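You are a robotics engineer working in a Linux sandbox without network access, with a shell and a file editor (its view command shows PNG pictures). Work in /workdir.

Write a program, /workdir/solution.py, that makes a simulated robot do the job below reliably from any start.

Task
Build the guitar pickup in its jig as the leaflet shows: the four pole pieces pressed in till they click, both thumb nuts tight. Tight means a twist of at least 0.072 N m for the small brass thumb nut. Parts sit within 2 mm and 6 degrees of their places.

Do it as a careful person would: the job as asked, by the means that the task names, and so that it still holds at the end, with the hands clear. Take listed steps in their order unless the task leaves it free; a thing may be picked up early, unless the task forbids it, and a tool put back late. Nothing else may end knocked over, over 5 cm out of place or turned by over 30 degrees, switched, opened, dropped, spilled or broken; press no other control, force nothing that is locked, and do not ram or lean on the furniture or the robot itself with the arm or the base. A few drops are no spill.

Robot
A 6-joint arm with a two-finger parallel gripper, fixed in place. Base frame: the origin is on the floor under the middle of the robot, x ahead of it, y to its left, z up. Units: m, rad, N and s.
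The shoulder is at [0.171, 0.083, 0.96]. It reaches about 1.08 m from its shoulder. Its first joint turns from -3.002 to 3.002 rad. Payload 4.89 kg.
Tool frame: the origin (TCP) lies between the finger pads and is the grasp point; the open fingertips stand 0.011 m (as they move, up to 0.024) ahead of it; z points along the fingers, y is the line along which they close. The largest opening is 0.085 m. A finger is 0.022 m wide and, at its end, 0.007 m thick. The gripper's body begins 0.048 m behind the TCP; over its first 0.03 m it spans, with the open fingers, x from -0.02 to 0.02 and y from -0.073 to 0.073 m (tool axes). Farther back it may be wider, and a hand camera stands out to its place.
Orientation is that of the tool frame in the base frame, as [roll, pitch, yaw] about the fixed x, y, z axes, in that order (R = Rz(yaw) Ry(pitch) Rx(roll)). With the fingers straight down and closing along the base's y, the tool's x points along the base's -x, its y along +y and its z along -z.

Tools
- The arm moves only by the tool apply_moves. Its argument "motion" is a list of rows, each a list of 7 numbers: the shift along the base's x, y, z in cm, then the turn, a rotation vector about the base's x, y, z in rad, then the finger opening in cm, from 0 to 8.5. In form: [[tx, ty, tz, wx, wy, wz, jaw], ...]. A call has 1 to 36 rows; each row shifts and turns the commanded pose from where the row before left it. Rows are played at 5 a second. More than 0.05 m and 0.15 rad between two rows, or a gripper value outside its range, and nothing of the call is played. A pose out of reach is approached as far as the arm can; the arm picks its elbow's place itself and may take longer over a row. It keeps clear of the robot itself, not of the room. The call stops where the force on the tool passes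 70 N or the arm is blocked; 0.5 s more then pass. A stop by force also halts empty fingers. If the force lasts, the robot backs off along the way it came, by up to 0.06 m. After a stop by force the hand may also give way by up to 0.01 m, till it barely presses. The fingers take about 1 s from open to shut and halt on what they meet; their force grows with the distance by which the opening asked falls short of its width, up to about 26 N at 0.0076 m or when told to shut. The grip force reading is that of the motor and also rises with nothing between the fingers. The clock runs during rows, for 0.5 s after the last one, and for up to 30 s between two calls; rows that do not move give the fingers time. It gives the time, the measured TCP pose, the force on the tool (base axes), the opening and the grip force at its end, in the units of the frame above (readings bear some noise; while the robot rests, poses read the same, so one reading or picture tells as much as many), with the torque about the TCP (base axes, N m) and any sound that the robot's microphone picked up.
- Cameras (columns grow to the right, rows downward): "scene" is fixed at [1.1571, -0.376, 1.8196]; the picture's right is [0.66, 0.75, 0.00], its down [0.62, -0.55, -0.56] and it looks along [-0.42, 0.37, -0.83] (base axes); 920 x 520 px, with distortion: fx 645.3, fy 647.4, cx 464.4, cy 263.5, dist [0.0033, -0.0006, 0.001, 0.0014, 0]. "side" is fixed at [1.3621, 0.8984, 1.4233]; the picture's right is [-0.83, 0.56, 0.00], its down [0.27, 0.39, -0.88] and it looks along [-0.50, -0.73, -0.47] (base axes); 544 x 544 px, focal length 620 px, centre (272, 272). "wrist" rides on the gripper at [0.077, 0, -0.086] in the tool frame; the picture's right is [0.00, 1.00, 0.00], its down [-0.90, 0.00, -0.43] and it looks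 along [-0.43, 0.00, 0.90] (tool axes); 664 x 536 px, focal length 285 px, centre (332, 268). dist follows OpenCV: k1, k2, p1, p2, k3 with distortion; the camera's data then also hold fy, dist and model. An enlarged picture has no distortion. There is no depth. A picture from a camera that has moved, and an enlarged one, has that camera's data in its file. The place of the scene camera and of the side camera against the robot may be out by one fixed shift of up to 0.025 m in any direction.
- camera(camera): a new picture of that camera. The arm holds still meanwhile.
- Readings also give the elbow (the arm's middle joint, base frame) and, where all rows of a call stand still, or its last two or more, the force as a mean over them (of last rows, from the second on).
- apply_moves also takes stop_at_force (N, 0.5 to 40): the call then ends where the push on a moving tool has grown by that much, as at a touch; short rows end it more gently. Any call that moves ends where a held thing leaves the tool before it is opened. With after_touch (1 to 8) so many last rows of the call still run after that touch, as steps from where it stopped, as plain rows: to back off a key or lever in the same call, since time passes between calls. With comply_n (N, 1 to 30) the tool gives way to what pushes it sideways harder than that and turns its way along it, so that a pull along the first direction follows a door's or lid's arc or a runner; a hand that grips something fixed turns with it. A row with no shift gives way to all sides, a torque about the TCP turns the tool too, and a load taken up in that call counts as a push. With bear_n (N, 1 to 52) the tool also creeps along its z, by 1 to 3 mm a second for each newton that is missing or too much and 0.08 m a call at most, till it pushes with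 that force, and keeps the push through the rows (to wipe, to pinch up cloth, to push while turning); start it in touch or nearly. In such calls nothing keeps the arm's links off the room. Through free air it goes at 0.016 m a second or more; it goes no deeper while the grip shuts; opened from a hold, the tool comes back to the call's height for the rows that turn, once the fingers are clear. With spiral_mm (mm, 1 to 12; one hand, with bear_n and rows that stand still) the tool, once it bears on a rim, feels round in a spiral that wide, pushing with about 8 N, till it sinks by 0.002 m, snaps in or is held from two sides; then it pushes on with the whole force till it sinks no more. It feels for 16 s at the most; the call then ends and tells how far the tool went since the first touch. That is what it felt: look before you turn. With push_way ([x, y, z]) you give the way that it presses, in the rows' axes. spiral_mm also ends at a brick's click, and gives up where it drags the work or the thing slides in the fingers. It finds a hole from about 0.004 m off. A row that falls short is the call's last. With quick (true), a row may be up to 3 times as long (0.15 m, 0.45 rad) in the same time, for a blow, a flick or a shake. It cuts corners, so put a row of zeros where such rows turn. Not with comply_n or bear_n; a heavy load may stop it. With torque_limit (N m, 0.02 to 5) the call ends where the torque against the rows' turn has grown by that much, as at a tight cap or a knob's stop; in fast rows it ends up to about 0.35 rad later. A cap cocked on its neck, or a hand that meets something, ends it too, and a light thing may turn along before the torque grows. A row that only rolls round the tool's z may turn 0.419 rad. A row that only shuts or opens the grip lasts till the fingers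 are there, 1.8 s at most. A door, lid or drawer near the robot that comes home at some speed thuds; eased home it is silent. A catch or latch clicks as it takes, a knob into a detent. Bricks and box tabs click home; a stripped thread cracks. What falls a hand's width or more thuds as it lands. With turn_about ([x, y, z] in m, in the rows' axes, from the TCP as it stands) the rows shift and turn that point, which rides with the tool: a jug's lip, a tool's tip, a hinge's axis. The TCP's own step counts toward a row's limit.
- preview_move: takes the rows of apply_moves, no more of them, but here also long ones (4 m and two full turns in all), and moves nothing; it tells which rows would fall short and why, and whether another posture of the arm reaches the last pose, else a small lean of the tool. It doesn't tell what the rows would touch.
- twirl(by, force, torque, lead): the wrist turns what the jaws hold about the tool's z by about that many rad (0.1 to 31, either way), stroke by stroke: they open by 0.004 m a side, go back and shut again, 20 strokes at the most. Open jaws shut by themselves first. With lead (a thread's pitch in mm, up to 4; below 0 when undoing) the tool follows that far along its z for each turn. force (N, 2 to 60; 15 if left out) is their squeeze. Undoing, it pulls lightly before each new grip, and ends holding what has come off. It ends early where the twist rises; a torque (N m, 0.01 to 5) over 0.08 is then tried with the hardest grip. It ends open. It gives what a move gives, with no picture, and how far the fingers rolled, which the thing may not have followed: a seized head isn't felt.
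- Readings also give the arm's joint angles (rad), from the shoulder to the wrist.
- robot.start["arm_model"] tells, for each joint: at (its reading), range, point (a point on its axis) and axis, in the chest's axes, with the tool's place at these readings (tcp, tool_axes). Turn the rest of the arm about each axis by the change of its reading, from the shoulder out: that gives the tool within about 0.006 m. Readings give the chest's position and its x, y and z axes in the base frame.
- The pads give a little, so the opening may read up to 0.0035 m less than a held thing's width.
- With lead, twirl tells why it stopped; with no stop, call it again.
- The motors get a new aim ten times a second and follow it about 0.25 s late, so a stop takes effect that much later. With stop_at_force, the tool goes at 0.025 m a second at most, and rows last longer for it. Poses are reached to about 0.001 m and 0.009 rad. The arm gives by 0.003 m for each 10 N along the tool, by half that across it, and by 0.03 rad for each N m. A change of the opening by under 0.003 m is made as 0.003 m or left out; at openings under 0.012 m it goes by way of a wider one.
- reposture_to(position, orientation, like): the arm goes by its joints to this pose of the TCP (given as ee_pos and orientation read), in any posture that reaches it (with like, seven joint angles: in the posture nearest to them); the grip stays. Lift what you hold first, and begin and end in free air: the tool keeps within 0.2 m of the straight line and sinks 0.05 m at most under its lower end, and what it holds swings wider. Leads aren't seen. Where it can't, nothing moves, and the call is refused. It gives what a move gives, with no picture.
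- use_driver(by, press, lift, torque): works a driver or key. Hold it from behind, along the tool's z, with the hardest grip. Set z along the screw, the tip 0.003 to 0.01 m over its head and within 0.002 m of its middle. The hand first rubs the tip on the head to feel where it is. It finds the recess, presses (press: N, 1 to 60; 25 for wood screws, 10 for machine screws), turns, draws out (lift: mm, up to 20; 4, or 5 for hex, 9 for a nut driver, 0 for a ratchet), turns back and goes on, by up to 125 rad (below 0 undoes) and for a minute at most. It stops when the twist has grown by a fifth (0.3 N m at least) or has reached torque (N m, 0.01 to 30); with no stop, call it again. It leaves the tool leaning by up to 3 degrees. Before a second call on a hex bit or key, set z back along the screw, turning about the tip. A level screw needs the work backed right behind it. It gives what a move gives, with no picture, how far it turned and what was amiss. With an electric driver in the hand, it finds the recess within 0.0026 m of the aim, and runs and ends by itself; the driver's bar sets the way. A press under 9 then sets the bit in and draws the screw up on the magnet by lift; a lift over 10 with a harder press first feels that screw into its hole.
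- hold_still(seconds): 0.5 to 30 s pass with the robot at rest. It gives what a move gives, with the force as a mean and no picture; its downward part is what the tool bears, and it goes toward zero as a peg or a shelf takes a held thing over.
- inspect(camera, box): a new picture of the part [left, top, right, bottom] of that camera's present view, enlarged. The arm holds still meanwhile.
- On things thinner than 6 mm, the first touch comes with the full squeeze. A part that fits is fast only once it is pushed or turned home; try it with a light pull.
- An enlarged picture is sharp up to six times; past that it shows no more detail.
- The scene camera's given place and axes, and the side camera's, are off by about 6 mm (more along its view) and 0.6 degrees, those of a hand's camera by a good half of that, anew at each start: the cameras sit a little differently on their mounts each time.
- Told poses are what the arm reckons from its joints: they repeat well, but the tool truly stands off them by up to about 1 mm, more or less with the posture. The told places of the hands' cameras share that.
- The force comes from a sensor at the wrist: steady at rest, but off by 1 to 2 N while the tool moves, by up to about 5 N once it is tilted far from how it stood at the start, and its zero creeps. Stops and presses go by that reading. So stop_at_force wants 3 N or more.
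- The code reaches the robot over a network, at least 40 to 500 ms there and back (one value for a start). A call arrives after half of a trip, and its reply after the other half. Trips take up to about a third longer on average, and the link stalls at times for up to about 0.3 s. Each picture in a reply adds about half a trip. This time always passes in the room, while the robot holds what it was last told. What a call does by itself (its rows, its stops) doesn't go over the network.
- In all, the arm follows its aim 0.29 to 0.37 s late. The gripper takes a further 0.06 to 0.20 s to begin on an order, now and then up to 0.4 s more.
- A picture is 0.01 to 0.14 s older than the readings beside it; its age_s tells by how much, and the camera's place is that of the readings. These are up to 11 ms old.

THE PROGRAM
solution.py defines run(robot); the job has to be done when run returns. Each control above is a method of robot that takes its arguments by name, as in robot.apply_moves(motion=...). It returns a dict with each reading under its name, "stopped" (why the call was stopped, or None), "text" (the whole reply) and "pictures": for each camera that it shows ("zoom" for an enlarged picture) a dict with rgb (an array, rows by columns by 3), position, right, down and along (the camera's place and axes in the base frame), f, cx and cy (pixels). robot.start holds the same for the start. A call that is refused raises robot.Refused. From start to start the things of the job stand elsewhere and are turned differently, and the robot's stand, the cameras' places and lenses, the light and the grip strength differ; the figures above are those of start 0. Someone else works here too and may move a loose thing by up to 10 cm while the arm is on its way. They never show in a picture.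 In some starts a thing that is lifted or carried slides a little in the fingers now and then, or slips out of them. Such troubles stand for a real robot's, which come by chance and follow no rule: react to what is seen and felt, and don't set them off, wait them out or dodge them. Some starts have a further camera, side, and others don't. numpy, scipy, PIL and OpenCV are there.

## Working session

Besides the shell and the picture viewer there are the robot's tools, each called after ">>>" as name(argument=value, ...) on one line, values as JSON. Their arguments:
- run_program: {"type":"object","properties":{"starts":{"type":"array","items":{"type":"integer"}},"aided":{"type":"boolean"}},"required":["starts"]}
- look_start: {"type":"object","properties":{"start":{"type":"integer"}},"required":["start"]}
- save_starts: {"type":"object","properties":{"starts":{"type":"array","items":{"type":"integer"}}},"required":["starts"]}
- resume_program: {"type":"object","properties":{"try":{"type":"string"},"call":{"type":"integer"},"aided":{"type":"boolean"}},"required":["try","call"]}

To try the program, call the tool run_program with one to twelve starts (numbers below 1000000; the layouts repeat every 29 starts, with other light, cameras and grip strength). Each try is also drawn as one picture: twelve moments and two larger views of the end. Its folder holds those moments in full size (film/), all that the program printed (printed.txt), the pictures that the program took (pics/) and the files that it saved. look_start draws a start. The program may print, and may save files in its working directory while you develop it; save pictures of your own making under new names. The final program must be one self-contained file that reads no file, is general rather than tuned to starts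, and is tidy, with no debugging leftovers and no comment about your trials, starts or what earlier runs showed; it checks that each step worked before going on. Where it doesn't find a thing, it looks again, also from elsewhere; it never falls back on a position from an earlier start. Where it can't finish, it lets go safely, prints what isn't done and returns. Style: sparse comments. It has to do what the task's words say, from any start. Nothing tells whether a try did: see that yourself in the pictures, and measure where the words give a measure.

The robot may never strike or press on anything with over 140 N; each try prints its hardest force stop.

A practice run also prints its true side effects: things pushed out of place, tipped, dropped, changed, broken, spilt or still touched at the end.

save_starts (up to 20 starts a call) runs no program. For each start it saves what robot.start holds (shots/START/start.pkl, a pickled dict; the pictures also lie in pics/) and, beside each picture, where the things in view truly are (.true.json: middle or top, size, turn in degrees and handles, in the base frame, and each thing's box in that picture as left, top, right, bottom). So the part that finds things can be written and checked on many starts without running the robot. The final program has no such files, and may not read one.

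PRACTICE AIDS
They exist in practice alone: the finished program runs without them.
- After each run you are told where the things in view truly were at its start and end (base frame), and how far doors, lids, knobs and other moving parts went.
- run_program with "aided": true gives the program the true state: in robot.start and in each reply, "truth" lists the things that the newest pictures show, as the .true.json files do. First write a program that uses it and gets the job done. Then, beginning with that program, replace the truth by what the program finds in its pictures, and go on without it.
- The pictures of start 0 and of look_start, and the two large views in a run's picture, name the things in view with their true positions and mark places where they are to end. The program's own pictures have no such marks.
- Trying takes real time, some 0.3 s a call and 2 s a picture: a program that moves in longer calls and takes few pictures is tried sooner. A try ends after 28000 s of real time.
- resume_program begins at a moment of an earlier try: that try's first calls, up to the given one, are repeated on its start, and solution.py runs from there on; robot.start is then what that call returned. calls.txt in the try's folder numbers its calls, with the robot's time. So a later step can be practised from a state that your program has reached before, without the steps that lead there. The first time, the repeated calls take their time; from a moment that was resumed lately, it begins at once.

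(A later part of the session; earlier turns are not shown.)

```bash
cd /workdir; cat > tab.py <<'E'
import json,pickle,glob,numpy as np
for i in range(13,29):
    d=pickle.load(open(f'shots/{i}/start.pkl','rb'))
    T={}
    for f in sorted(glob.glob(f'shots/{i}/pics/*.true.json')):
        for t in json.load(open(f))['things']:
            T[(t['name'],tuple(t['centre']))]=t
    w=d['pictures']['wrist']
    print('==',i,'ee',d['ee_pos'],len(d['pictures']),w['f'])
    s=''
    for (n,c),t in sorted(T.items()):
        if 'yaw' not in t: print('   ???',t); continue
        s+=f"{n.split()[-1] if 'plate' not in n else n.split()[1]} {c} y{t['yaw']:.0f} t{t['tilt']}; " if 'pole' not in n else (f"P{c[:2]} " if 'P(' not in s else '')
    print('  ',s)
E
python3 tab.py; grep -h -o '{"name": "[a-z ]*leaflet[^}]*}' shots/6/pics/*.true.json | head -1
```

```text
== 13 ee [0.5431, -0.1339, 1.1229] 3 284.7
   ??? {'name': 'inner bass string post', 'centre': [0.905, -0.224, 0.923], 'moves': 'turns', 'axis': [0.0, 0.0, -1.0], 'pivot': [0.905, -0.224, 0.918], 'now': -0.0, 'shut_open': [0.0, 360.0], 'box': [272, 437, 277, 446]}
   ??? {'name': 'inner bass tuning key', 'centre': [0.877, -0.232, 0.896], 'handles': [[0.877, -0.232, 0.896]], 'moves': 'turns', 'axis': [-0.96, -0.27, 0.0], 'pivot': [0.893, -0.228, 0.896], 'now': -0.0, 'shut_open': [0.0, 360.0], 'box': [265, 410, 278, 423]}
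   ??? {'name': 'outer bass string post', 'centre': [0.891, -0.176, 0.923], 'moves': 'turns', 'axis': [0.0, 0.0, -1.0], 'pivot': [0.891, -0.176, 0.918], 'now': -0.0, 'shut_open': [0.0, 360.0], 'box': [303, 432, 307, 441]}
   ??? {'name': 'outer bass tuning key', 'centre': [0.864, -0.184, 0.896], 'handles': [[0.864, -0.184, 0.896]], 'moves': 'turns', 'axis': [-0.96, -0.27, 0.0], 'pivot': [0.88, -0.179, 0.896], 'now': -0.0, 'shut_open': [0.0, 360.0], 'box': [295, 405, 308, 417]}
   ??? {'name': 'outer treble string post', 'centre': [0.916, -0.169, 0.923], 'moves': 'turns', 'axis': [0.0, 0.0, 1.0], 'pivot': [0.916, -0.169, 0.918], 'now': 0.0, 'shut_open': [0.0, 360.0], 'box': [308, 442, 312, 451]}
   coil (0.596, 0.173, 0.865) y-81 t0; cover (0.706, 0.106, 0.871) y76 t0; fibre (0.612, 0.185, 0.868) y-76 t41; nut (0.594, 0.087, 0.867) y122 t0; nut (0.809, -0.033, 0.867) y168 t0; P(0.65, 0.061) base (0.735, 0.276, 0.875) y-49 t0; ring (0.653, -0.085, 0.87) y-64 t7; 
== 14 ee [0.4886, -0.3957, 1.1194] 3 284.7
   coil (0.694, -0.076, 0.865) y-125 t0; cover (0.86, 0.132, 0.871) y5 t0; fibre (0.912, 0.01, 0.868) y-28 t11; nut (0.787, 0.082, 0.867) y-137 t0; nut (0.793, -0.031, 0.867) y-18 t0; P(0.75, -0.089) base (0.719, 0.131, 0.885) y-90 t0; ring (0.73, -0.216, 0.872) y-93 t0; 
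== 15 ee [0.4883, -0.2753, 1.173] 3 284.7
   coil (0.829, 0.059, 0.865) y99 t0; cover (0.917, -0.015, 0.871) y124 t0; fibre (0.813, -0.051, 0.868) y-120 t14; nut (0.789, -0.179, 0.867) y92 t0; nut (0.793, -0.131, 0.867) y-95 t0; P(0.75, -0.139) base (0.702, 0.029, 0.88) y95 t26; ring (0.735, -0.25, 0.872) y-90 t0; 
== 16 ee [0.5586, -0.2024, 1.1794] 3 284.7
   coil (0.856, 0.248, 0.865) y-93 t0; cover (0.952, 0.22, 0.871) y41 t0; fibre (0.948, 0.049, 0.869) y65 t12; nut (0.844, 0.121, 0.867) y105 t0; nut (0.906, -0.21, 0.867) y-1 t0; P(0.8, 0.011) base (0.826, 0.241, 0.886) y-149 t1; ring (0.796, -0.099, 0.868) y-84 t15; 
== 17 ee [0.5228, -0.1245, 1.1917] 3 284.7
   coil (0.751, 0.019, 0.865) y82 t0; cover (0.666, 0.061, 0.871) y94 t0; fibre (0.841, 0.051, 0.868) y108 t20; nut (0.785, -0.19, 0.867) y172 t0; nut (0.833, -0.107, 0.867) y129 t0; P(0.7, 0.011) base (0.795, 0.245, 0.875) y-15 t0; ring (0.663, -0.116, 0.87) y-93 t11; 
== 18 ee [0.4996, -0.2543, 1.1948] 3 284.7
   coil (0.753, 0.152, 0.865) y-120 t0; cover (0.843, 0.128, 0.871) y-74 t0; fibre (0.802, -0.002, 0.873) y-118 t9; nut (0.775, 0.086, 0.867) y-130 t0; nut (0.814, -0.315, 0.867) y-110 t0; P(0.7, -0.089) base (0.64, 0.107, 0.875) y82 t0; ring (0.699, -0.187, 0.871) y-88 t11; 
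== 19 ee [0.4932, -0.2665, 1.1848] 3 284.7
   coil (0.834, 0.134, 0.865) y-96 t0; cover (0.939, 0.129, 0.871) y-48 t0; fibre (0.947, 0.016, 0.867) y121 t13; nut (0.843, 0.073, 0.867) y-55 t0; nut (0.913, -0.279, 0.867) y-32 t0; P(0.8, -0.039) base (0.822, 0.162, 0.886) y106 t2; ring (0.799, -0.195, 0.868) y-87 t15; 
== 20 ee [0.3271, -0.3451, 1.1739] 3 284.7
   coil (0.873, 0.046, 0.865) y85 t0; cover (0.965, -0.008, 0.871) y-80 t0; fibre (0.876, -0.083, 0.868) y-32 t12; nut (0.757, -0.079, 0.867) y26 t0; nut (0.958, -0.151, 0.867) y116 t0; P(0.8, -0.139) base (0.847, 0.072, 0.88) y-124 t29; ring (0.799, -0.252, 0.868) y-96 t15; 
== 21 ee [0.5315, -0.0126, 1.2018] 3 284.7
   coil (0.688, 0.225, 0.865) y-10 t0; cover (0.771, 0.275, 0.871) y-97 t0; fibre (0.828, 0.096, 0.872) y-43 t13; nut (0.869, 0.017, 0.867) y-137 t0; nut (0.87, 0.271, 0.867) y-75 t0; P(0.7, 0.061) base (0.795, 0.139, 0.887) y63 t5; ring (0.669, -0.035, 0.87) y-96 t11; 
== 22 ee [0.4596, -0.3725, 1.1082] 3 284.7
   coil (0.7, 0.044, 0.865) y161 t0; cover (0.791, 0.112, 0.871) y174 t0; fibre (0.791, -0.068, 0.868) y89 t37; nut (0.694, -0.02, 0.867) y43 t0; nut (0.75, -0.353, 0.867) y-93 t0; P(0.65, -0.139) base (0.82, 0.051, 0.875) y6 t0; ring (0.624, -0.234, 0.871) y-91 t10; 
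== 23 ee [0.4745, -0.2987, 1.1834] 3 284.7
   coil (0.846, 0.147, 0.865) y-63 t0; cover (0.966, 0.129, 0.871) y157 t0; fibre (0.876, -0.11, 0.866) y93 t28; nut (0.954, -0.116, 0.867) y169 t0; nut (0.955, -0.155, 0.867) y139 t0; P(0.8, -0.089) base (0.93, 0.009, 0.887) y-143 t0; ring (0.762, -0.215, 0.87) y-89 t12; 
== 24 ee [0.5271, 0.1974, 1.2036] 3 284.7
   coil (0.766, 0.21, 0.865) y119 t0; cover (0.812, 0.104, 0.871) y123 t0; leaflet (0.734, 0.475, 0.993) y-91 t0; fibre (0.721, -0.002, 0.868) y21 t10; nut (0.607, -0.028, 0.867) y-87 t0; nut (0.82, -0.126, 0.867) y-105 t0; P(0.65, -0.039) base (0.68, 0.13, 0.875) y-176 t0; ring (0.641, -0.199, 0.868) y-95 t14; 
== 25 ee [0.3722, -0.3266, 1.1972] 3 284.7
   coil (0.718, 0.095, 0.865) y-91 t0; cover (0.82, 0.105, 0.871) y103 t0; fibre (0.748, -0.002, 0.873) y-125 t12; nut (0.683, -0.138, 0.867) y161 t0; nut (0.757, 0.095, 0.867) y29 t0; P(0.65, -0.053) base (0.648, 0.11, 0.885) y127 t0; ring (0.612, -0.187, 0.87) y-85 t11; 
== 26 ee [0.3855, 0.3501, 1.1791] 3 284.7
   coil (0.787, 0.244, 0.865) y-117 t0; cover (0.915, 0.253, 0.871) y-148 t0; fibre (0.842, 0.161, 0.874) y178 t0; nut (0.693, 0.119, 0.867) y7 t0; nut (0.797, 0.032, 0.867) y-25 t0; P(0.75, 0.061) base (0.913, 0.065, 0.879) y104 t9; ring (0.734, -0.065, 0.872) y-92 t0; 
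== 27 ee [0.5334, -0.0381, 1.1611] 3 284.7
   coil (0.793, 0.189, 0.865) y67 t0; cover (0.881, 0.239, 0.871) y115 t0; fibre (0.797, 0.163, 0.872) y103 t22; nut (0.676, -0.089, 0.867) y18 t0; nut (0.904, -0.053, 0.867) y-100 t0; P(0.75, 0.061) base (0.748, 0.256, 0.885) y53 t0; ring (0.747, -0.094, 0.869) y-85 t14; 
== 28 ee [0.6242, -0.0497, 1.1436] 3 284.7
   ??? {'name': 'outer bass string post', 'centre': [0.941, -0.226, 0.923], 'moves': 'turns', 'axis': [0.0, 0.0, -1.0], 'pivot': [0.941, -0.226, 0.918], 'now': 0.0, 'shut_open': [0.0, 360.0], 'box': [213, 407, 219, 416]}
   ??? {'name': 'outer bass tuning key', 'centre': [0.914, -0.234, 0.896], 'handles': [[0.914, -0.234, 0.896]], 'moves': 'turns', 'axis': [-0.96, -0.27, 0.0], 'pivot': [0.93, -0.229, 0.896], 'now': 0.0, 'shut_open': [0.0, 360.0], 'box': [210, 380, 221, 393]}
   ??? {'name': 'outer treble string post', 'centre': [0.966, -0.219, 0.923], 'moves': 'turns', 'axis': [0.0, 0.0, 1.0], 'pivot': [0.966, -0.219, 0.918], 'now': -0.0, 'shut_open': [0.0, 360.0], 'box': [220, 418, 226, 427]}
   coil (0.764, 0.183, 0.865) y-176 t0; cover (0.873, 0.209, 0.871) y18 t1; screwdriver (1.0, -0.027, 0.872) y10 t0; fibre (0.766, -0.079, 0.871) y-52 t0; nut (0.756, 0.044, 0.867) y96 t0; nut (0.763, 0.139, 0.867) y-132 t0; P(0.7, 0.011) base (0.853, 0.11, 0.884) y144 t10; ring (0.668, -0.111, 0.868) y-93 t15; 
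{"name": "pickup leaflet", "centre": [0.835, 0.425, 0.993], "size": [0.42, 0.193, 0.265], "yaw": -90.0, "tilt": 0, "foot_top_z": [0.86, 1.125], "box": [278, -2, 513, 258]}
```

```bash
cd /workdir; cat > solution.py <<'E'
import numpy as np, os, sys, pickle, time
from scipy.spatial.transform import Rotation as Rot

def goto(robot, st, p, R, jaw=8.5):
    p0=np.array(st['ee_pos']); R0=Rot.from_euler('xyz',st['orientation'])
    d=np.array(p)-p0; w=(R*R0.inv()).as_rotvec()
    n=int(max(np.ceil(np.linalg.norm(d)/0.045),np.ceil(np.linalg.norm(w)/0.14),1))
    return robot.apply_moves(motion=[[*(d/n*100),*(w/n),jaw]]*n+[[0,0,0,0,0,0,jaw]]*2)

def run(robot):
    print(os.getcwd(), os.listdir('.'), sys.version, os.cpu_count(), os.path.exists('/workdir/tab.py'))
    print([a for a in dir(robot) if not a.startswith('__')])
    st=robot.start
    down=Rot.from_euler('xyz',[np.pi,0,np.pi])
    R=Rot.from_euler('y',-0.5)*down
    st=goto(robot,st,[0.60,0.425,1.10],R)
    print(st['text']); print(st.keys(), st['pictures'].keys())
    r=robot.camera(camera='wrist'); print(r['text'], r.keys())
    r=robot.inspect(camera='wrist',box=[100,50,564,400]); print(r['text'], {k:(v if k!='rgb' else v.shape) for k,v in r['pictures']['zoom'].items()})
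    for b in ([290,0,400,100],[390,10,500,110],[280,80,390,180],[370,90,480,190],[280,100,460,260]):
        r=robot.inspect(camera='scene',box=b);print({k:(v if k!='rgb' else v.shape) for k,v in r['pictures']['zoom'].items()})
    st=goto(robot,st,[0.60,0.1,1.10],down)
    R=Rot.from_euler('y',0.44)*down
    for p in ([0.77,0.1,1.0],[0.77,-0.1,1.0]):
        st=goto(robot,st,p,down)
        print(st['text'])
        r=robot.camera(camera='wrist')
        r=robot.inspect(camera='wrist',box=[166,34,498,302]);print({k:(v if k!='rgb' else v.shape) for k,v in r['pictures']['zoom'].items()})
E
```

```text
(no output)
```

>>> run_program(starts=[6], aided=true)

```text
start 6: the program ran to its end; ended at 18 s after 15 calls; force stops 0; side effects: none; picture: runs/003_start6/film.png
truly, at the start (base frame, m): studded base plate middle [0.76, 0.118, 0.883], turned 180.0 degrees; copper coil middle [0.797, 0.014, 0.865], turned -56.0 degrees; red fibre plate middle [0.874, 0.0, 0.874], turned 44.0 degrees; cream pickup cover middle [0.862, 0.137, 0.871], turned -92.0 degrees; wooden mounting ring middle [0.715, -0.214, 0.871], turned -93.0 degrees; steel pole piece middle [0.75, 0.019, 0.877], turned -90.0 degrees; steel pole piece middle [0.75, -0.017, 0.877], turned -90.0 degrees; steel pole piece middle [0.75, -0.053, 0.877], turned -90.0 degrees; steel pole piece middle [0.75, -0.089, 0.877], turned -90.0 degrees; small brass thumb nut middle [0.794, -0.107, 0.867], turned 81.0 degrees; small brass thumb nut middle [0.91, 0.085, 0.867], turned -147.0 degrees; pickup leaflet middle [0.835, 0.425, 0.993], turned -90.0 degrees
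truly, at the end (base frame, m): studded base plate middle [0.76, 0.118, 0.883], turned 180.0 degrees; copper coil middle [0.797, 0.014, 0.865], turned -56.0 degrees; red fibre plate middle [0.874, 0.0, 0.874], turned 44.0 degrees; cream pickup cover middle [0.862, 0.137, 0.871], turned -92.0 degrees; wooden mounting ring middle [0.715, -0.214, 0.871], turned -93.0 degrees; steel pole piece middle [0.75, 0.019, 0.877], turned -90.0 degrees; steel pole piece middle [0.75, -0.017, 0.877], turned -90.0 degrees; steel pole piece middle [0.75, -0.053, 0.877], turned -90.0 degrees; steel pole piece middle [0.75, -0.089, 0.877], turned -90.0 degrees; small brass thumb nut middle [0.794, -0.107, 0.867], turned 81.0 degrees; small brass thumb nut middle [0.91, 0.085, 0.867], turned -147.0 degrees; cross-head screwdriver middle [1.05, -0.127, 0.872], turned 10.0 degrees; outer bass tuning key middle [0.963, -0.334, 0.896], turned to 0.0 degrees (shut 0.0, open 360.0); outer bass string post middle [0.991, -0.326, 0.923], turned to 0.0 degrees (shut 0.0, open 360.0); outer treble string post middle [1.016, -0.319, 0.923], turned to -0.0 degrees (shut 0.0, open 360.0); inner bass tuning key middle [0.977, -0.382, 0.896], turned to 0.0 degrees (shut 0.0, open 360.0)
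truly, parts that move: outer bass tuning key turns from 0 (shut) to 360 (open) degrees: 0 at the start, 0 to 0 on the way, 0 at the end; outer bass string post turns from 0 (shut) to 360 (open) degrees: 0 at the start, 0 to 0 on the way, 0 at the end; outer treble string post turns from 0 (shut) to 360 (open) degrees: -0 at the start, -0 to -0 on the way, -0 at the end; inner bass tuning key turns from 0 (shut) to 360 (open) degrees: 0 at the start, 0 to 0 on the way, 0 at the end
: 0.022, 'rgb': (518, 920, 3)}
{'position': array([ 0.2717, -0.4587,  1.4929]), 'right': array([ 0.7562, -0.6543,  0.    ]), 'down': array([-0.4005, -0.4629, -0.7908]), 'along': array([ 0.5174,  0.598 , -0.6121]), 'f': 3618.9, 'cx': 560.9, 'cy': 1310.6, 'age_s': 0.027, 'rgb': (518, 920, 3)}
{'position': array([ 0.2717, -0.4587,  1.4929]), 'right': array([ 0.7562, -0.6543,  0.    ]), 'down': array([-0.4005, -0.4629, -0.7908]), 'along': array([ 0.5174,  0.598 , -0.6121]), 'f': 3618.9, 'cx': 1131.5, 'cy': 949.0, 'age_s': 0.042, 'rgb': (518, 920, 3)}
{'position': array([ 0.2717, -0.4587,  1.4929]), 'right': array([ 0.7562, -0.6543,  0.    ]), 'down': array([-0.4005, -0.4629, -0.7908]), 'along': array([ 0.5174,  0.598 , -0.6121]), 'f': 3618.9, 'cx': 664.5, 'cy': 897.1, 'age_s': 0.05, 'rgb': (518, 920, 3)}
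{'position': array([ 0.2717, -0.4587,  1.4929]), 'right': array([ 0.7562, -0.6543,  0.    ]), 'down': array([-0.4005, -0.4629, -0.7908]), 'along': array([ 0.5174,  0.598 , -0.6121]), 'f': 2263.4, 'cx': 766.2, 'cy': 528.7, 'age_s': 0.051, 'rgb': (518, 920, 3)}
t: 12.8
ee_pos: [0.7713, 0.0996, 0.9992]
orientation: [-3.136, 0.0, 3.137]
force: [1.1, 0.5, 0.7]
mean force: [1.11, 0.3, 0.63]
moment: [-0.07, 0.14, -0.01]
finger_gap: 0.0853
finger_force: 0.1
joint angles: [-0.047, 0.55, 0.0, 1.23, 1.78, 1.576, -0.042]
elbow: [0.2821, -0.0031, 1.3219]
joints allow a turn about the tool's z of: [2.967, -2.967]
chest position: [-0.0001, -0.0002, 0.96]
chest axes: [[1.0, 0.0, 0.0], [0.0, 1.0, 0.0], [0.0, 0.0, 1.0]]
{'position': array([0.6943, 0.1007, 1.0846]), 'right': array([ 0.0052,  1.    , -0.0039]), 'down': array([ 0.9026, -0.003 ,  0.4304]), 'along': array([ 0.4304, -0.0058, -0.9027]), 'f': 569.3, 'cx': 332.0, 'cy': 468.0, 'age_s': 0.031, 'rgb': (536, 664, 3)}
t: 16.8
ee_pos: [0.7694, -0.0999, 1.0011]
orientation: [3.141, 0.002, -3.136]
force: [0.2, 0.8, 0.0]
mean force: [0.36, -0.21, 0.37]
moment: [-0.1, 0.04, -0.01]
finger_gap: 0.0853
finger_force: 0.0
joint angles: [-0.328, 0.543, 0.0, 1.236, 1.78, 1.569, -0.333]
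elbow: [0.2701, -0.0639, 1.324]
joints allow a turn about the tool's z of: [3.316, -2.618]
chest position: [-0.0001, -0.0002, 0.96]
chest axes: [[1.0, -0.0001, 0.0], [0.0001, 1.0, 0.0], [0.0, 0.0, 1.0]]
{'position': array([ 0.6926, -0.1001,  1.0858]), 'right': array([-0.0049,  1.    ,  0.0022]), 'down': array([0.9025, 0.0035, 0.4306]), 'along': array([ 0.4306,  0.0041, -0.9025]), 'f': 569.3, 'cx': 332.0, 'cy': 468.0, 'age_s': 0.022, 'rgb': (536, 664, 3)}
```

```bash
cd /workdir; ls runs/003_start6 runs/003_start6/*/; head -c 3500 runs/003_start6/printed.txt; cat runs/003_start6/calls.txt
```

```text
runs/003_start6:
calls.txt
film
film.png
pics
printed.txt
solution.py

runs/003_start6/film/:
00_0s.png
01_0s.png
02_6s.png
03_6s.png
04_6s.png
05_13s.png
06_13s.png
07_18s.png
08_18s.png
09_18s.png
10_18s.png
11_18s.png

runs/003_start6/pics/:
000_scene.json
000_scene.png
000_side.json
000_side.png
000_wrist.json
000_wrist.png
002_wrist.json
002_wrist.png
003_zoom.json
003_zoom.png
004_zoom.json
004_zoom.png
005_zoom.json
005_zoom.png
006_zoom.json
006_zoom.png
008_zoom.json
008_zoom.png
009_zoom.json
009_zoom.png
013_wrist.json
013_wrist.png
014_zoom.json
014_zoom.png
016_wrist.json
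016_wrist.png
017_zoom.json
017_zoom.png
/workdir/runs/003_start6 ['.link', 'solution.py', 'printed.txt', 'pics'] 3.13.15 (main, Aug  5 2026, 12:25:43) [GCC 15.3.0] 2 True
['Refused', '_answer', '_n', 'start']
t: 2.5
ee_pos: [0.5998, 0.4247, 1.0999]
orientation: [3.14, 0.499, 3.141]
force: [0.4, -0.5, 0.2]
mean force: [1.01, 0.14, 0.49]
moment: [0.07, 0.06, 0.03]
finger_gap: 0.0853
finger_force: 0.0
joint angles: [0.56, 0.274, 0.0, 1.552, 2.258, 1.827, 0.503]
elbow: [0.1529, 0.0671, 1.369]
joints allow a turn about the tool's z of: [2.443, -3.491]
chest position: [-0.0001, -0.0002, 0.96]
chest axes: [[1.0, 0.0, 0.0], [0.0, 1.0, 0.0], [0.0, 0.0, 1.0]]
dict_keys(['stopped', 'text', 't', 'ee_pos', 'orientation', 'force', 'mean force', 'moment', 'finger_gap', 'finger_force', 'joint angles', 'elbow', "joints allow a turn about the tool's z of", 'chest position', 'chest axes', 'truth', 'pictures']) dict_keys([])
taken dict_keys(['stopped', 'text', 'taken', 'truth', 'pictures'])
1.43 times; it has an f, cx and cy of its own {'position': array([0.4913, 0.4249, 1.1379]), 'right': array([-8.0e-04,  1.0e+00,  3.3e-03]), 'down': array([ 0.5873, -0.0023,  0.8094]), 'along': array([ 0.8094,  0.0026, -0.5873]), 'f': 407.3, 'cx': 332.0, 'cy': 329.5, 'age_s': 0.03, 'rgb': (536, 664, 3)}
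{'position': array([ 0.2717, -0.4587,  1.4929]), 'right': array([ 0.7562, -0.6543,  0.    ]), 'down': array([-0.4005, -0.4629, -0.7908]), 'along': array([ 0.5174,  0.598 , -0.6121]), 'f': 3618.9, 'cx': 1079.9, 'cy': 1362.6, 'age_s': 0.022, 'rgb': (518, 920, 3)}
{'position': array([ 0.2717, -0.4587,  1.4929]), 'right': array([ 0.7562, -0.6543,  0.    ]), 'down': array([-0.4005, -0.4629, -0.7908]), 'along': array([ 0.5174,  0.598 , -0.6121]), 'f': 3618.9, 'cx': 560.9, 'cy': 1310.6, 'age_s': 0.027, 'rgb': (518, 920, 3)}
{'position': array([ 0.2717, -0.4587,  1.4929]), 'right': array([ 0.7562, -0.6543,  0.    ]), 'down': array([-0.4005, -0.4629, -0.7908]), 'along': array([ 0.5174,  0.598 , -0.6121]), 'f': 3618.9, 'cx': 1131.5, 'cy': 949.0, 'age_s': 0.042, 'rgb': (518, 920, 3)}
{'position': array([ 0.2717, -0.4587,  1.4929]), 'right': array([ 0.7562, -0.6543,  0.    ]), 'down': array([-0.4005, -0.4629, -0.7908]), 'along': array([ 0.5174,  0.598 , -0.6121]), 'f': 3618.9, 'cx': 664.5, 'cy': 897.1, 'age_s': 0.05, 'rgb': (518, 920, 3)}
{'position': array([ 0.2717, -0.4587,  1.4929]), 'right': array([ 0.7562, -0.6543,  0.    ]), 'down': array([-0.4005, -0.4629, -0.7908]), 'along': array([ 0.5174,  0.598 , -0.6121]), 'f': 2263.4, 'cx': 766.2, 'cy': 528.7, 'age_s': 0.051, 'rgb': (518, 920, 3)}
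t: 12.8
ee_pos: [0.7713, 0.0996, 0.9992]
orientation: [-3.136, 0.0, 3.137]
force: [1.1, 0.5, 0.7]
mean force: [1.11, 0.3, 0.63]
moment: [-0.07, 0.14, -0.01]
finger_gap: 0.0853
finger_force: 0.1
joint angles: [-0.047, 0.55, 0.0, 1.23, 1.78, 1.576, -0.042]
elbow: [0.2821, -0.0031, 1.3219]
joints allow a turn about the tool's z of: [2.967, -2.967]
chest position: [-0.0001, -0.0002, 0.96]
chest axes: [[1.0, 0.0, 0.0], [0.0, 1.0, 0.0], [0.0, 0.0, 1.0]]
{'position': array([0.6943, 0.1007, 1.0846]), 'right': array([ 0.0052,  1.    , -0.0039]), 'down': array([ 0.9026, -0.003 ,  0.4304]), 'along': array([ 0.4304, -0.0058, -0.9027]), 'f': 569.3, 'cx': 332.0, 'cy': 468.0, 'age_s': 0.031, 'rgb': (536, 664, 3)}
t: 16.8
ee_pos: [0.7694, -0.0999, 1.0011]
orientation: [3.141, 0.002, -3.136]
force: [0.2, 0.8, 0.0]
mean force: [0.36, -0.21, 0.37]
moment: [-0.1, 0.04, -0.01]
finger_gap: 0.0853
finger_force: 0.0
joint angles: [-0.328, 0.543, 0.0, 1.236,1 2.5 s apply_moves
2 3.0 s camera
3 3.7 s inspect
4 4.3 s inspect
5 5.0 s inspect
6 5.6 s inspect
7 6.3 s inspect
8 7.0 s inspect
9 10.3 s apply_moves
10 12.8 s apply_moves
11 13.2 s camera
12 14.1 s inspect
13 16.8 s apply_moves
14 17.2 s camera
15 17.9 s inspect
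```

View /workdir/runs/003_start6/pics/003_zoom.png

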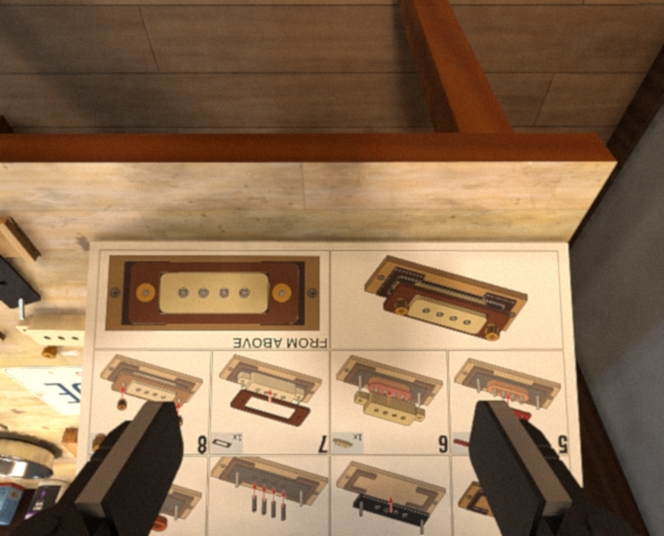

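View /workdir/runs/003_start6/pics/013_wrist.png

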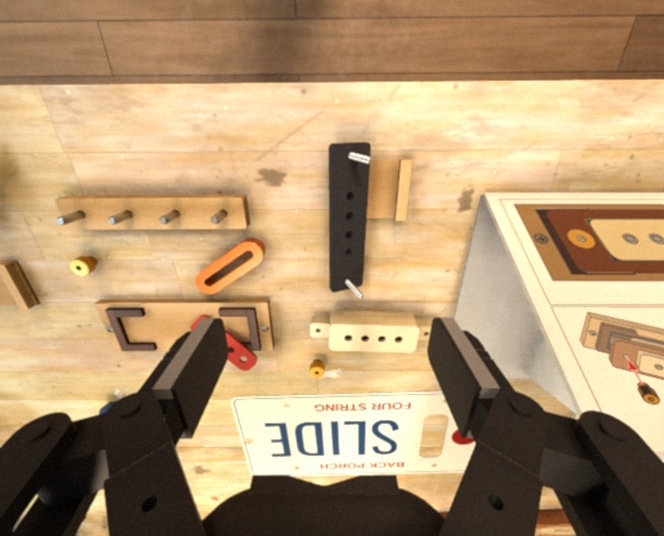

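View /workdir/runs/003_start6/pics/014_zoom.png

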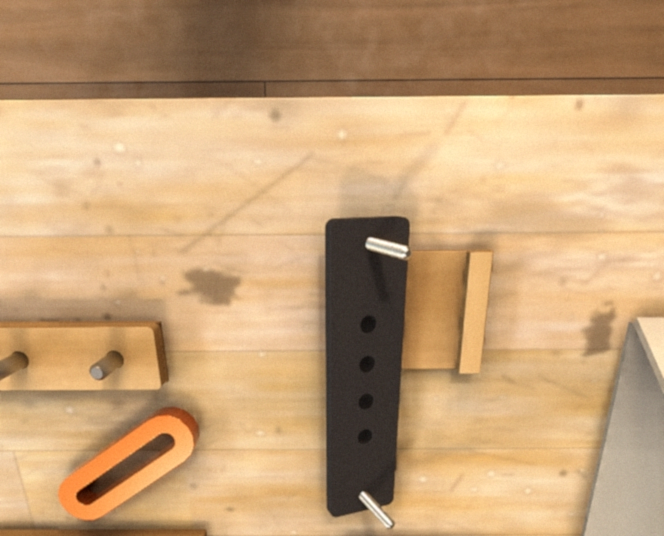

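```bash
cd /workdir; cat > solution.py <<'E'
import numpy as np, os, sys, pickle, time
from scipy.spatial.transform import Rotation as Rot

def goto(robot, st, p, R, jaw=8.5):
    p0=np.array(st['ee_pos']); R0=Rot.from_euler('xyz',st['orientation'])
    d=np.array(p)-p0; w=(R*R0.inv()).as_rotvec()
    n=int(max(np.ceil(np.linalg.norm(d)/0.045),np.ceil(np.linalg.norm(w)/0.14),1))
    return robot.apply_moves(motion=[[*(d/n*100),*(w/n),jaw]]*n+[[0,0,0,0,0,0,jaw]]*2)

def zoom_at(robot, cam, P, size):
    d=np.array(P)-cam['position']
    z=d@cam['along']; u=cam['cx']+cam['f']*(d@cam['right'])/z; v=cam['cy']+cam['f']*(d@cam['down'])/z
    h=size*cam['f']/z/2
    r=robot.inspect(camera='wrist',box=[int(max(0,u-h)),int(max(0,v-h*.807)),int(min(664,u+h)),int(min(536,v+h*.807))])
    print(r['text'])

def run(robot):
    st=robot.start
    down=Rot.from_euler('xyz',[np.pi,0,np.pi])
    R=Rot.from_euler('y',-0.9)*down
    st=goto(robot,st,[0.63,0.425,1.17],R)
    cam=robot.camera(camera='wrist')['pictures']['wrist']
    for s in (0.83,0.55):
        for y in (0.425+0.1,0.425-0.1):
            zoom_at(robot,cam,[0.74+0.15*0.7,y,0.86+0.265*0.65],0.23)
        break
    for y in (0.425+0.1,0.425-0.1):
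        zoom_at(robot,cam,[0.74+0.15*0.2,y,0.86+0.265*0.2],0.23)
    st=goto(robot,st,[0.60,0.1,1.10],down)
    T=robot.start['truth']
    print(T)
    places=[[0.76,0.118,0.883],[0.797,0.014,0.865],[0.874,0,0.874],[0.862,0.137,0.871],[0.715,-0.214,0.871],[0.75,-0.035,0.877],[0.794,-0.107,0.867],[0.85,-0.05,0.865]]
    sizes=[0.16,0.1,0.1,0.15,0.16,0.16,0.06,0.18]
    for P,s in zip(places,sizes):
        st=goto(robot,st,[P[0]+0.02,P[1],0.95],down)
        cam=robot.camera(camera='wrist')['pictures']['wrist']
        zoom_at(robot,cam,P,s)
E
```

```text
(no output)
```

>>> run_program(starts=[6], aided=true)

```text
start 6: the program ran to its end; ended at 40 s after 31 calls; force stops 0; side effects: none; picture: runs/004_start6/film.png
truly, at the start (base frame, m): studded base plate middle [0.76, 0.118, 0.883], turned 180.0 degrees; copper coil middle [0.797, 0.014, 0.865], turned -56.0 degrees; red fibre plate middle [0.874, 0.0, 0.874], turned 44.0 degrees; cream pickup cover middle [0.862, 0.137, 0.871], turned -92.0 degrees; wooden mounting ring middle [0.715, -0.214, 0.871], turned -93.0 degrees; steel pole piece middle [0.75, 0.019, 0.877], turned -90.0 degrees; steel pole piece middle [0.75, -0.017, 0.877], turned -90.0 degrees; steel pole piece middle [0.75, -0.053, 0.877], turned -90.0 degrees; steel pole piece middle [0.75, -0.089, 0.877], turned -90.0 degrees; small brass thumb nut middle [0.794, -0.107, 0.867], turned 81.0 degrees; small brass thumb nut middle [0.91, 0.085, 0.867], turned -147.0 degrees; pickup leaflet middle [0.835, 0.425, 0.993], turned -90.0 degrees
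truly, at the end (base frame, m): studded base plate middle [0.76, 0.118, 0.883], turned 180.0 degrees; copper coil middle [0.797, 0.014, 0.865], turned -56.0 degrees; red fibre plate middle [0.874, 0.0, 0.874], turned 44.0 degrees; cream pickup cover middle [0.862, 0.137, 0.871], turned -92.0 degrees; wooden mounting ring middle [0.715, -0.214, 0.871], turned -93.0 degrees; steel pole piece middle [0.75, 0.019, 0.877], turned -90.0 degrees; steel pole piece middle [0.75, -0.017, 0.877], turned -90.0 degrees; steel pole piece middle [0.75, -0.053, 0.877], turned -90.0 degrees; steel pole piece middle [0.75, -0.089, 0.877], turned -90.0 degrees; small brass thumb nut middle [0.794, -0.107, 0.867], turned 81.0 degrees; small brass thumb nut middle [0.91, 0.085, 0.867], turned -147.0 degrees; cross-head screwdriver middle [1.05, -0.127, 0.872], turned 10.0 degrees; tin face plate middle [1.03, 0.14, 0.86], turned -88.0 degrees; outer bass string post middle [0.991, -0.326, 0.923], turned to 0.0 degrees (shut 0.0, open 360.0); outer bass tuning key middle [0.963, -0.334, 0.896], turned to 0.0 degrees (shut 0.0, open 360.0); outer treble string post middle [1.016, -0.319, 0.923], turned to -0.0 degrees (shut 0.0, open 360.0)
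truly, parts that move: outer bass tuning key turns from 0 (shut) to 360 (open) degrees: 0 at the start, 0 to 0 on the way, 0 at the end; outer bass string post turns from 0 (shut) to 360 (open) degrees: 0 at the start, 0 to 0 on the way, 0 at the end; inner bass tuning key turns from 0 (shut) to 360 (open) degrees: 0 at the start, 0 to 0 on the way, 0 at the end; outer treble string post turns from 0 (shut) to 360 (open) degrees: -0 at the start, -0 to -0 on the way, -0 at the end
3.55 times; it has an f, cx and cy of its own
3.57 times; it has an f, cx and cy of its own
3.09 times; it has an f, cx and cy of its own
3.10 times; it has an f, cx and cy of its own
[{'name': 'studded base plate', 'centre': [0.76, 0.118, 0.883], 'size': [0.116, 0.03, 0.03], 'yaw': 180.0, 'tilt': 24, 'foot_top_z': [0.86, 0.905]}, {'name': 'copper coil', 'centre': [0.797, 0.014, 0.865], 'size': [0.069, 0.022, 0.011], 'yaw': -56.0, 'tilt': 0, 'foot_top_z': [0.86, 0.871]}, {'name': 'red fibre plate', 'centre': [0.874, 0.0, 0.874], 'size': [0.069, 0.022, 0.003], 'yaw': 44.0, 'tilt': 8, 'foot_top_z': [0.868, 0.879]}, {'name': 'cream pickup cover', 'centre': [0.862, 0.137, 0.871], 'size': [0.114, 0.03, 0.022], 'yaw': -92.0, 'tilt': 0, 'foot_top_z': [0.86, 0.881]}, {'name': 'wooden mounting ring', 'centre': [0.715, -0.214, 0.871], 'size': [0.124, 0.046, 0.005], 'yaw': -93.0, 'tilt': 11, 'foot_top_z': [0.86, 0.881]}, {'name': 'steel pole piece', 'centre': [0.75, 0.019, 0.877], 'size': [0.006, 0.006, 0.026], 'yaw': -90.0, 'tilt': 0, 'foot_top_z': [0.864, 0.89]}, {'name': 'steel pole piece', 'centre': [0.75, -0.017, 0.877], 'size': [0.006, 0.006, 0.026], 'yaw': -90.0, 'tilt': 0, 'foot_top_z': [0.864, 0.89]}, {'name': 'steel pole piece', 'centre': [0.75, -0.053, 0.877], 'size': [0.006, 0.006, 0.026], 'yaw':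 -90.0, 'tilt': 0, 'foot_top_z': [0.864, 0.89]}, {'name': 'steel pole piece', 'centre': [0.75, -0.089, 0.877], 'size': [0.006, 0.006, 0.026], 'yaw': -90.0, 'tilt': 0, 'foot_top_z': [0.864, 0.89]}, {'name': 'small brass thumb nut', 'centre': [0.794, -0.107, 0.867], 'size': [0.015, 0.014, 0.014], 'yaw': 81.0, 'tilt': 0, 'foot_top_z': [0.86, 0.874]}, {'name': 'small brass thumb nut', 'centre': [0.91, 0.085, 0.867], 'size': [0.015, 0.014, 0.014], 'yaw': -147.0, 'tilt': 0, 'foot_top_z': [0.86, 0.874]}, {'name': 'pickup leaflet', 'centre': [0.835, 0.425, 0.993], 'size': [0.42, 0.193, 0.265], 'yaw': -90.0, 'tilt': 0, 'foot_top_z': [0.86, 1.125]}]
2.35 times; it has an f, cx and cy of its own
4.15 times; it has an f, cx and cy of its own
3.94 times; it has an f, cx and cy of its own
2.68 times; it has an f, cx and cy of its own
2.51 times; it has an f, cx and cy of its own
2.45 times; it has an f, cx and cy of its own
6.84 times; it has an f, cx and cy of its own
2.31 times; it has an f, cx and cy of its own
```

```bash
cd /workdir; python3 -c "
import cv2,numpy as np,glob
f=sorted(glob.glob('runs/004_start6/pics/*zoom.png'))
ims=[cv2.rotate(cv2.imread(x),cv2.ROTATE_180) for x in f]
print(len(ims),[i.shape for i in ims])
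cv2.imwrite('tmp/a.png',np.vstack([np.hstack(ims[0:2]),np.hstack(ims[2:4])]))
cv2.imwrite('tmp/b.png',np.vstack([np.hstack(ims[4:6]),np.hstack(ims[6:8])]))
cv2.imwrite('tmp/c.png',np.vstack([np.hstack(ims[8:10]),np.hstack(ims[10:12])]))
"
```

```text
12 [(536, 664, 3), (536, 664, 3), (536, 664, 3), (536, 664, 3), (536, 664, 3), (536, 664, 3), (536, 664, 3), (536, 664, 3), (536, 664, 3), (536, 664, 3), (536, 664, 3), (536, 664, 3)]
```

View /workdir/tmp/a.png

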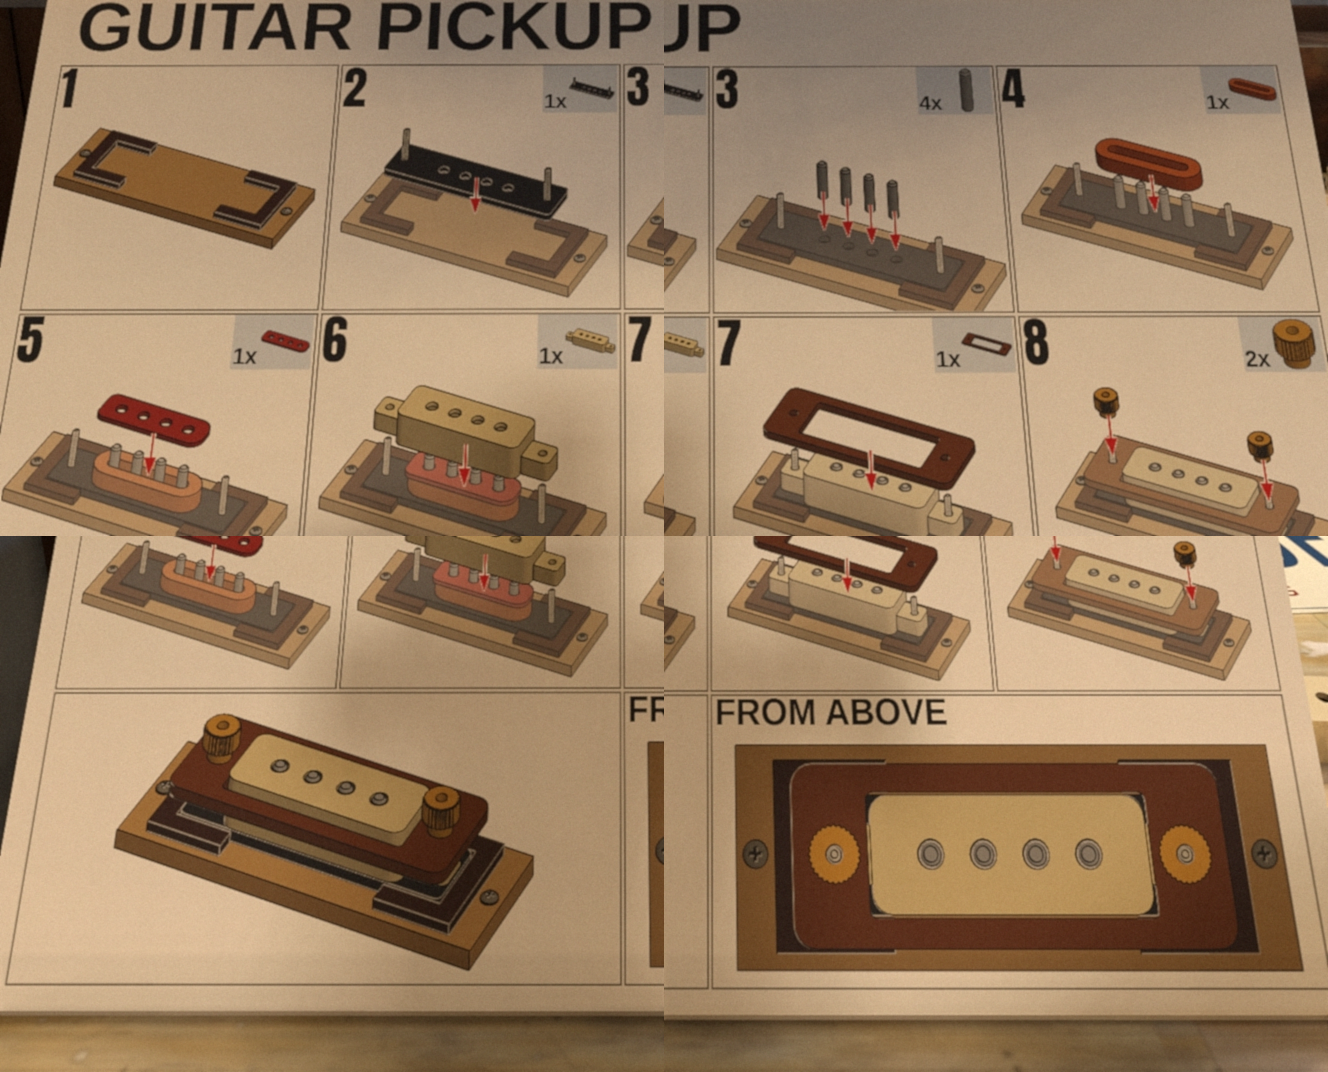

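View /workdir/tmp/b.png

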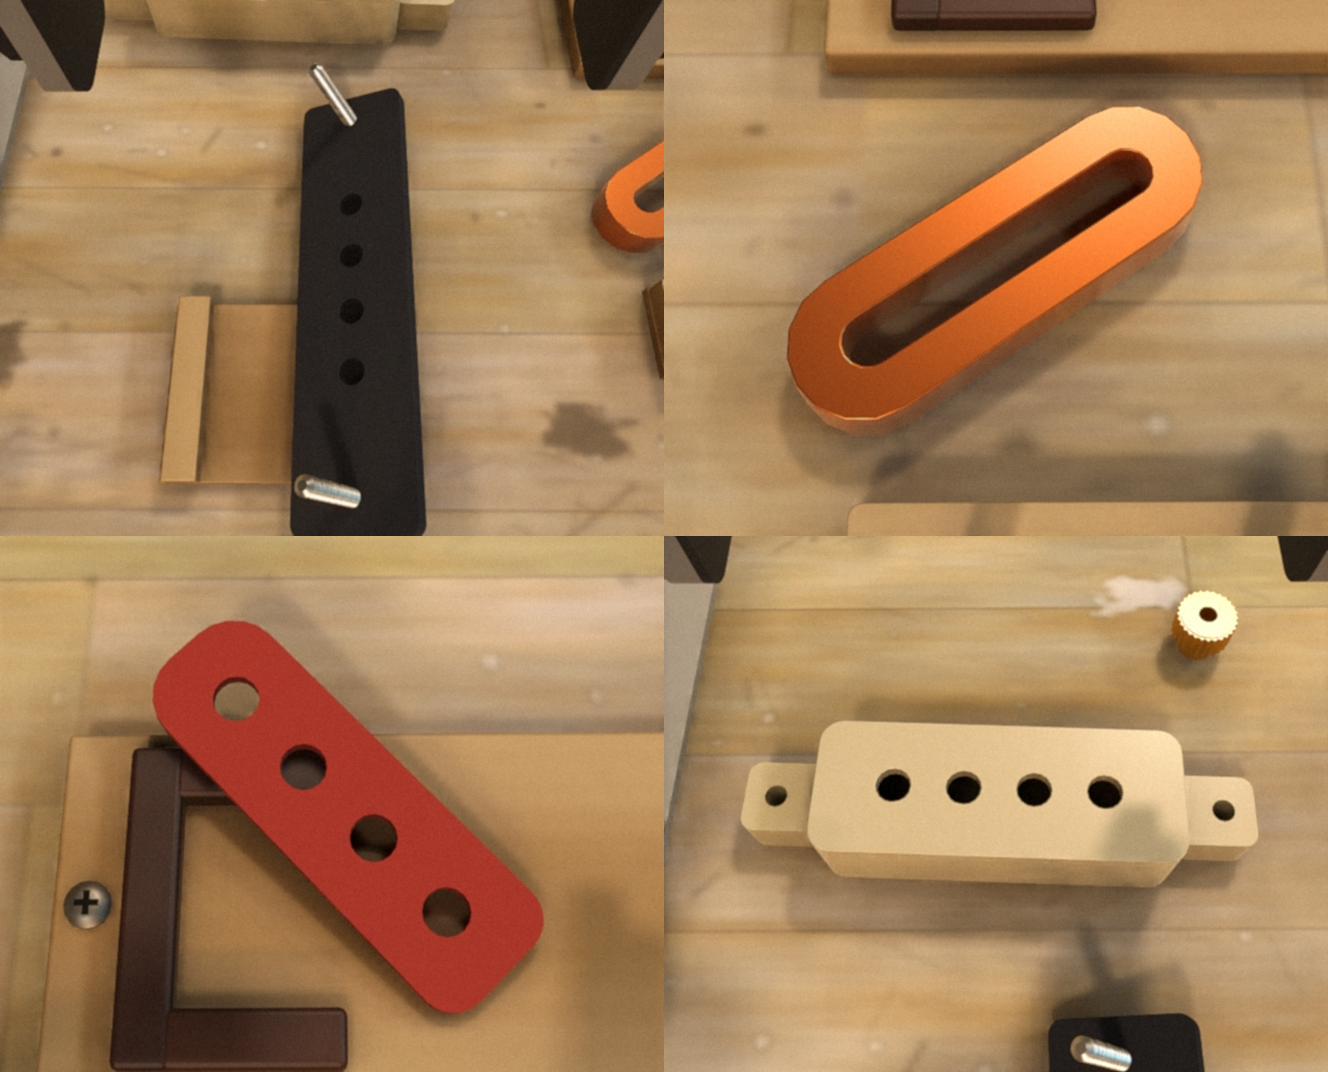

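View /workdir/tmp/c.png

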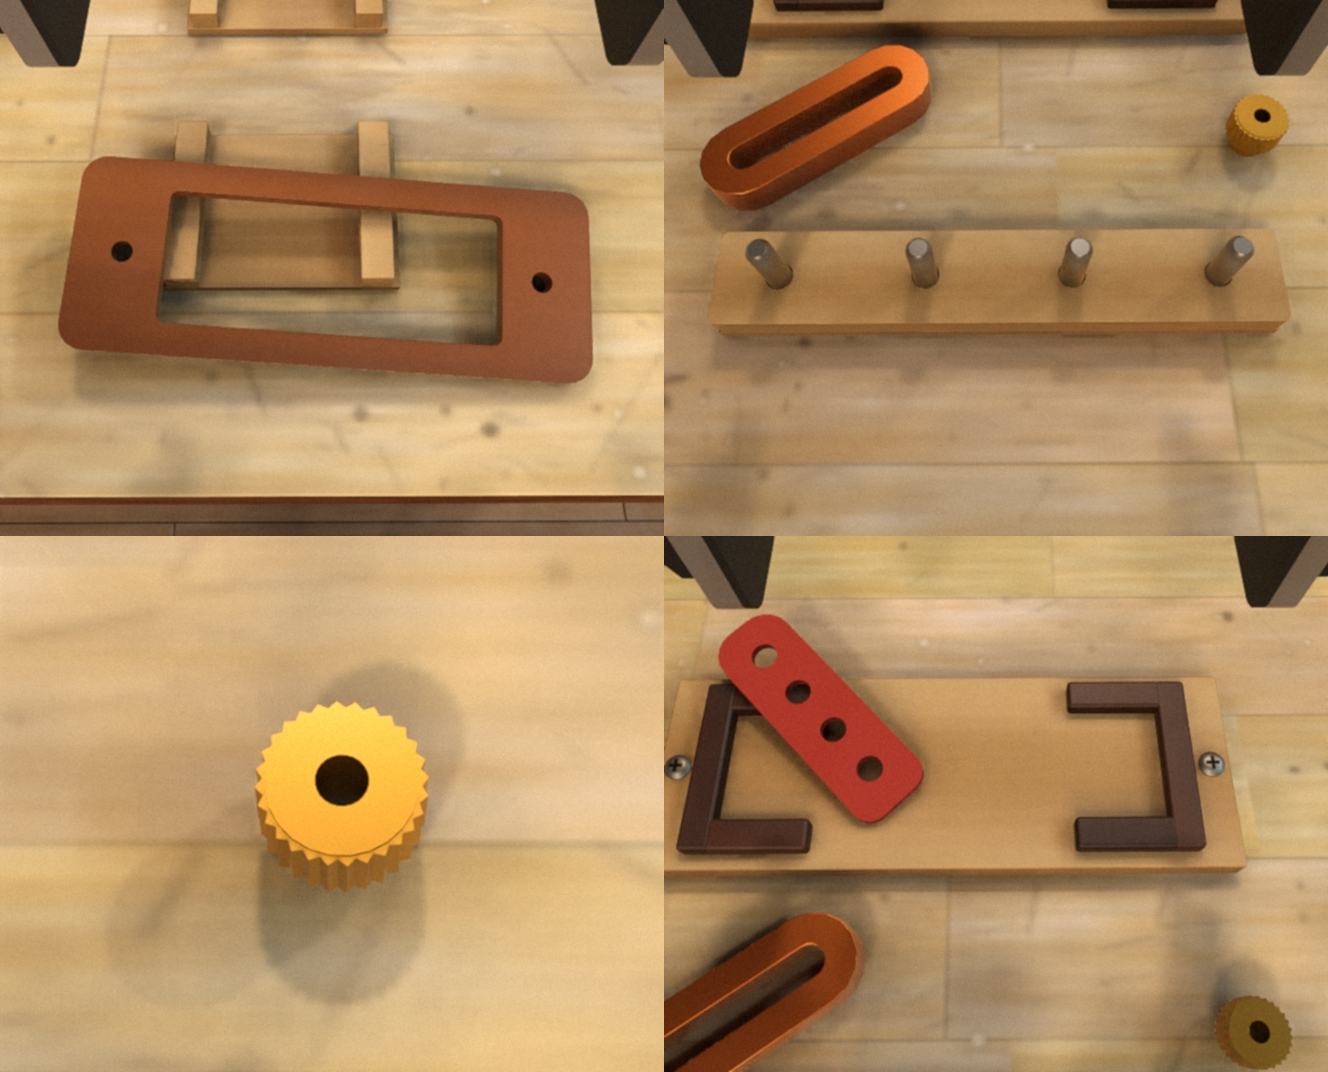

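```bash
cd /workdir; cat > solution.py <<'E'
import numpy as np, os, sys, pickle, time
from scipy.spatial.transform import Rotation as Rot
np.set_printoptions(precision=2,suppress=True,linewidth=150)
down=Rot.from_euler('xyz',[np.pi,0,np.pi])
def run(robot):
    st=robot.start
    cmd=np.array(st['ee_pos']); Rc=Rot.from_euler('xyz',st['orientation'])
    def show(tag):
        R=Rot.from_euler('xyz',st['orientation'])
        print(tag,'t',st['t'],'pos',np.array(st['ee_pos'])*1000,'err',(np.array(st['ee_pos'])-cmd)*1000,'rot',(R*Rc.inv()).as_rotvec()*1000,'F',st['force'],st.get('mean force'),'gap',st['finger_gap'],st['stopped'])
    def mv(d,w=(0,0,0),jaw=8.5,still=2,n=None,**k):
        nonlocal st,cmd,Rc
        d=np.array(d,float); w=np.array(w,float)
        n=n or int(max(np.ceil(np.linalg.norm(d)/0.045),np.ceil(np.linalg.norm(w)/0.14),1))
        st=robot.apply_moves(motion=[[*(d/n*100),*(w/n),jaw]]*n+[[0,0,0,0,0,0,jaw]]*still,**k)
        cmd=cmd+d; Rc=Rot.from_rotvec(w)*Rc
        show(str(d*1000))
    mv(np.array([0.72,-0.33,0.93])-cmd+[0,0,0.1],(down*Rc.inv()).as_rotvec())
    mv([0,0,-0.1])
    mv([0,0,0]);mv([0,0,0])
    for ax in range(3):
        for s in (0.3,0.3,0.3,0.3,-0.3,-0.3,-0.3,-0.3,2,-2):
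            d=np.zeros(3);d[ax]=s/1000; mv(d,still=1)
    for ax in range(3):
        for s in (3,3,-3,-3):
            d=np.zeros(3);d[ax]=s/1000; mv([0,0,0],d,still=1)
    for jaw in (8.5,6,4,2,0):
        mv([0,0,0.9-cmd[2]],jaw=jaw,still=5)
        mv([0,0,-0.04],jaw=jaw,still=0,n=16,stop_at_force=4)
        print(st['text'])
        cmd=np.array(st['ee_pos'])
        mv([0,0,0],jaw=jaw)
        mv([0,0,-0.001],jaw=jaw)
        mv([0,0,0.01],jaw=jaw)
E
```

```text
(no output)
```

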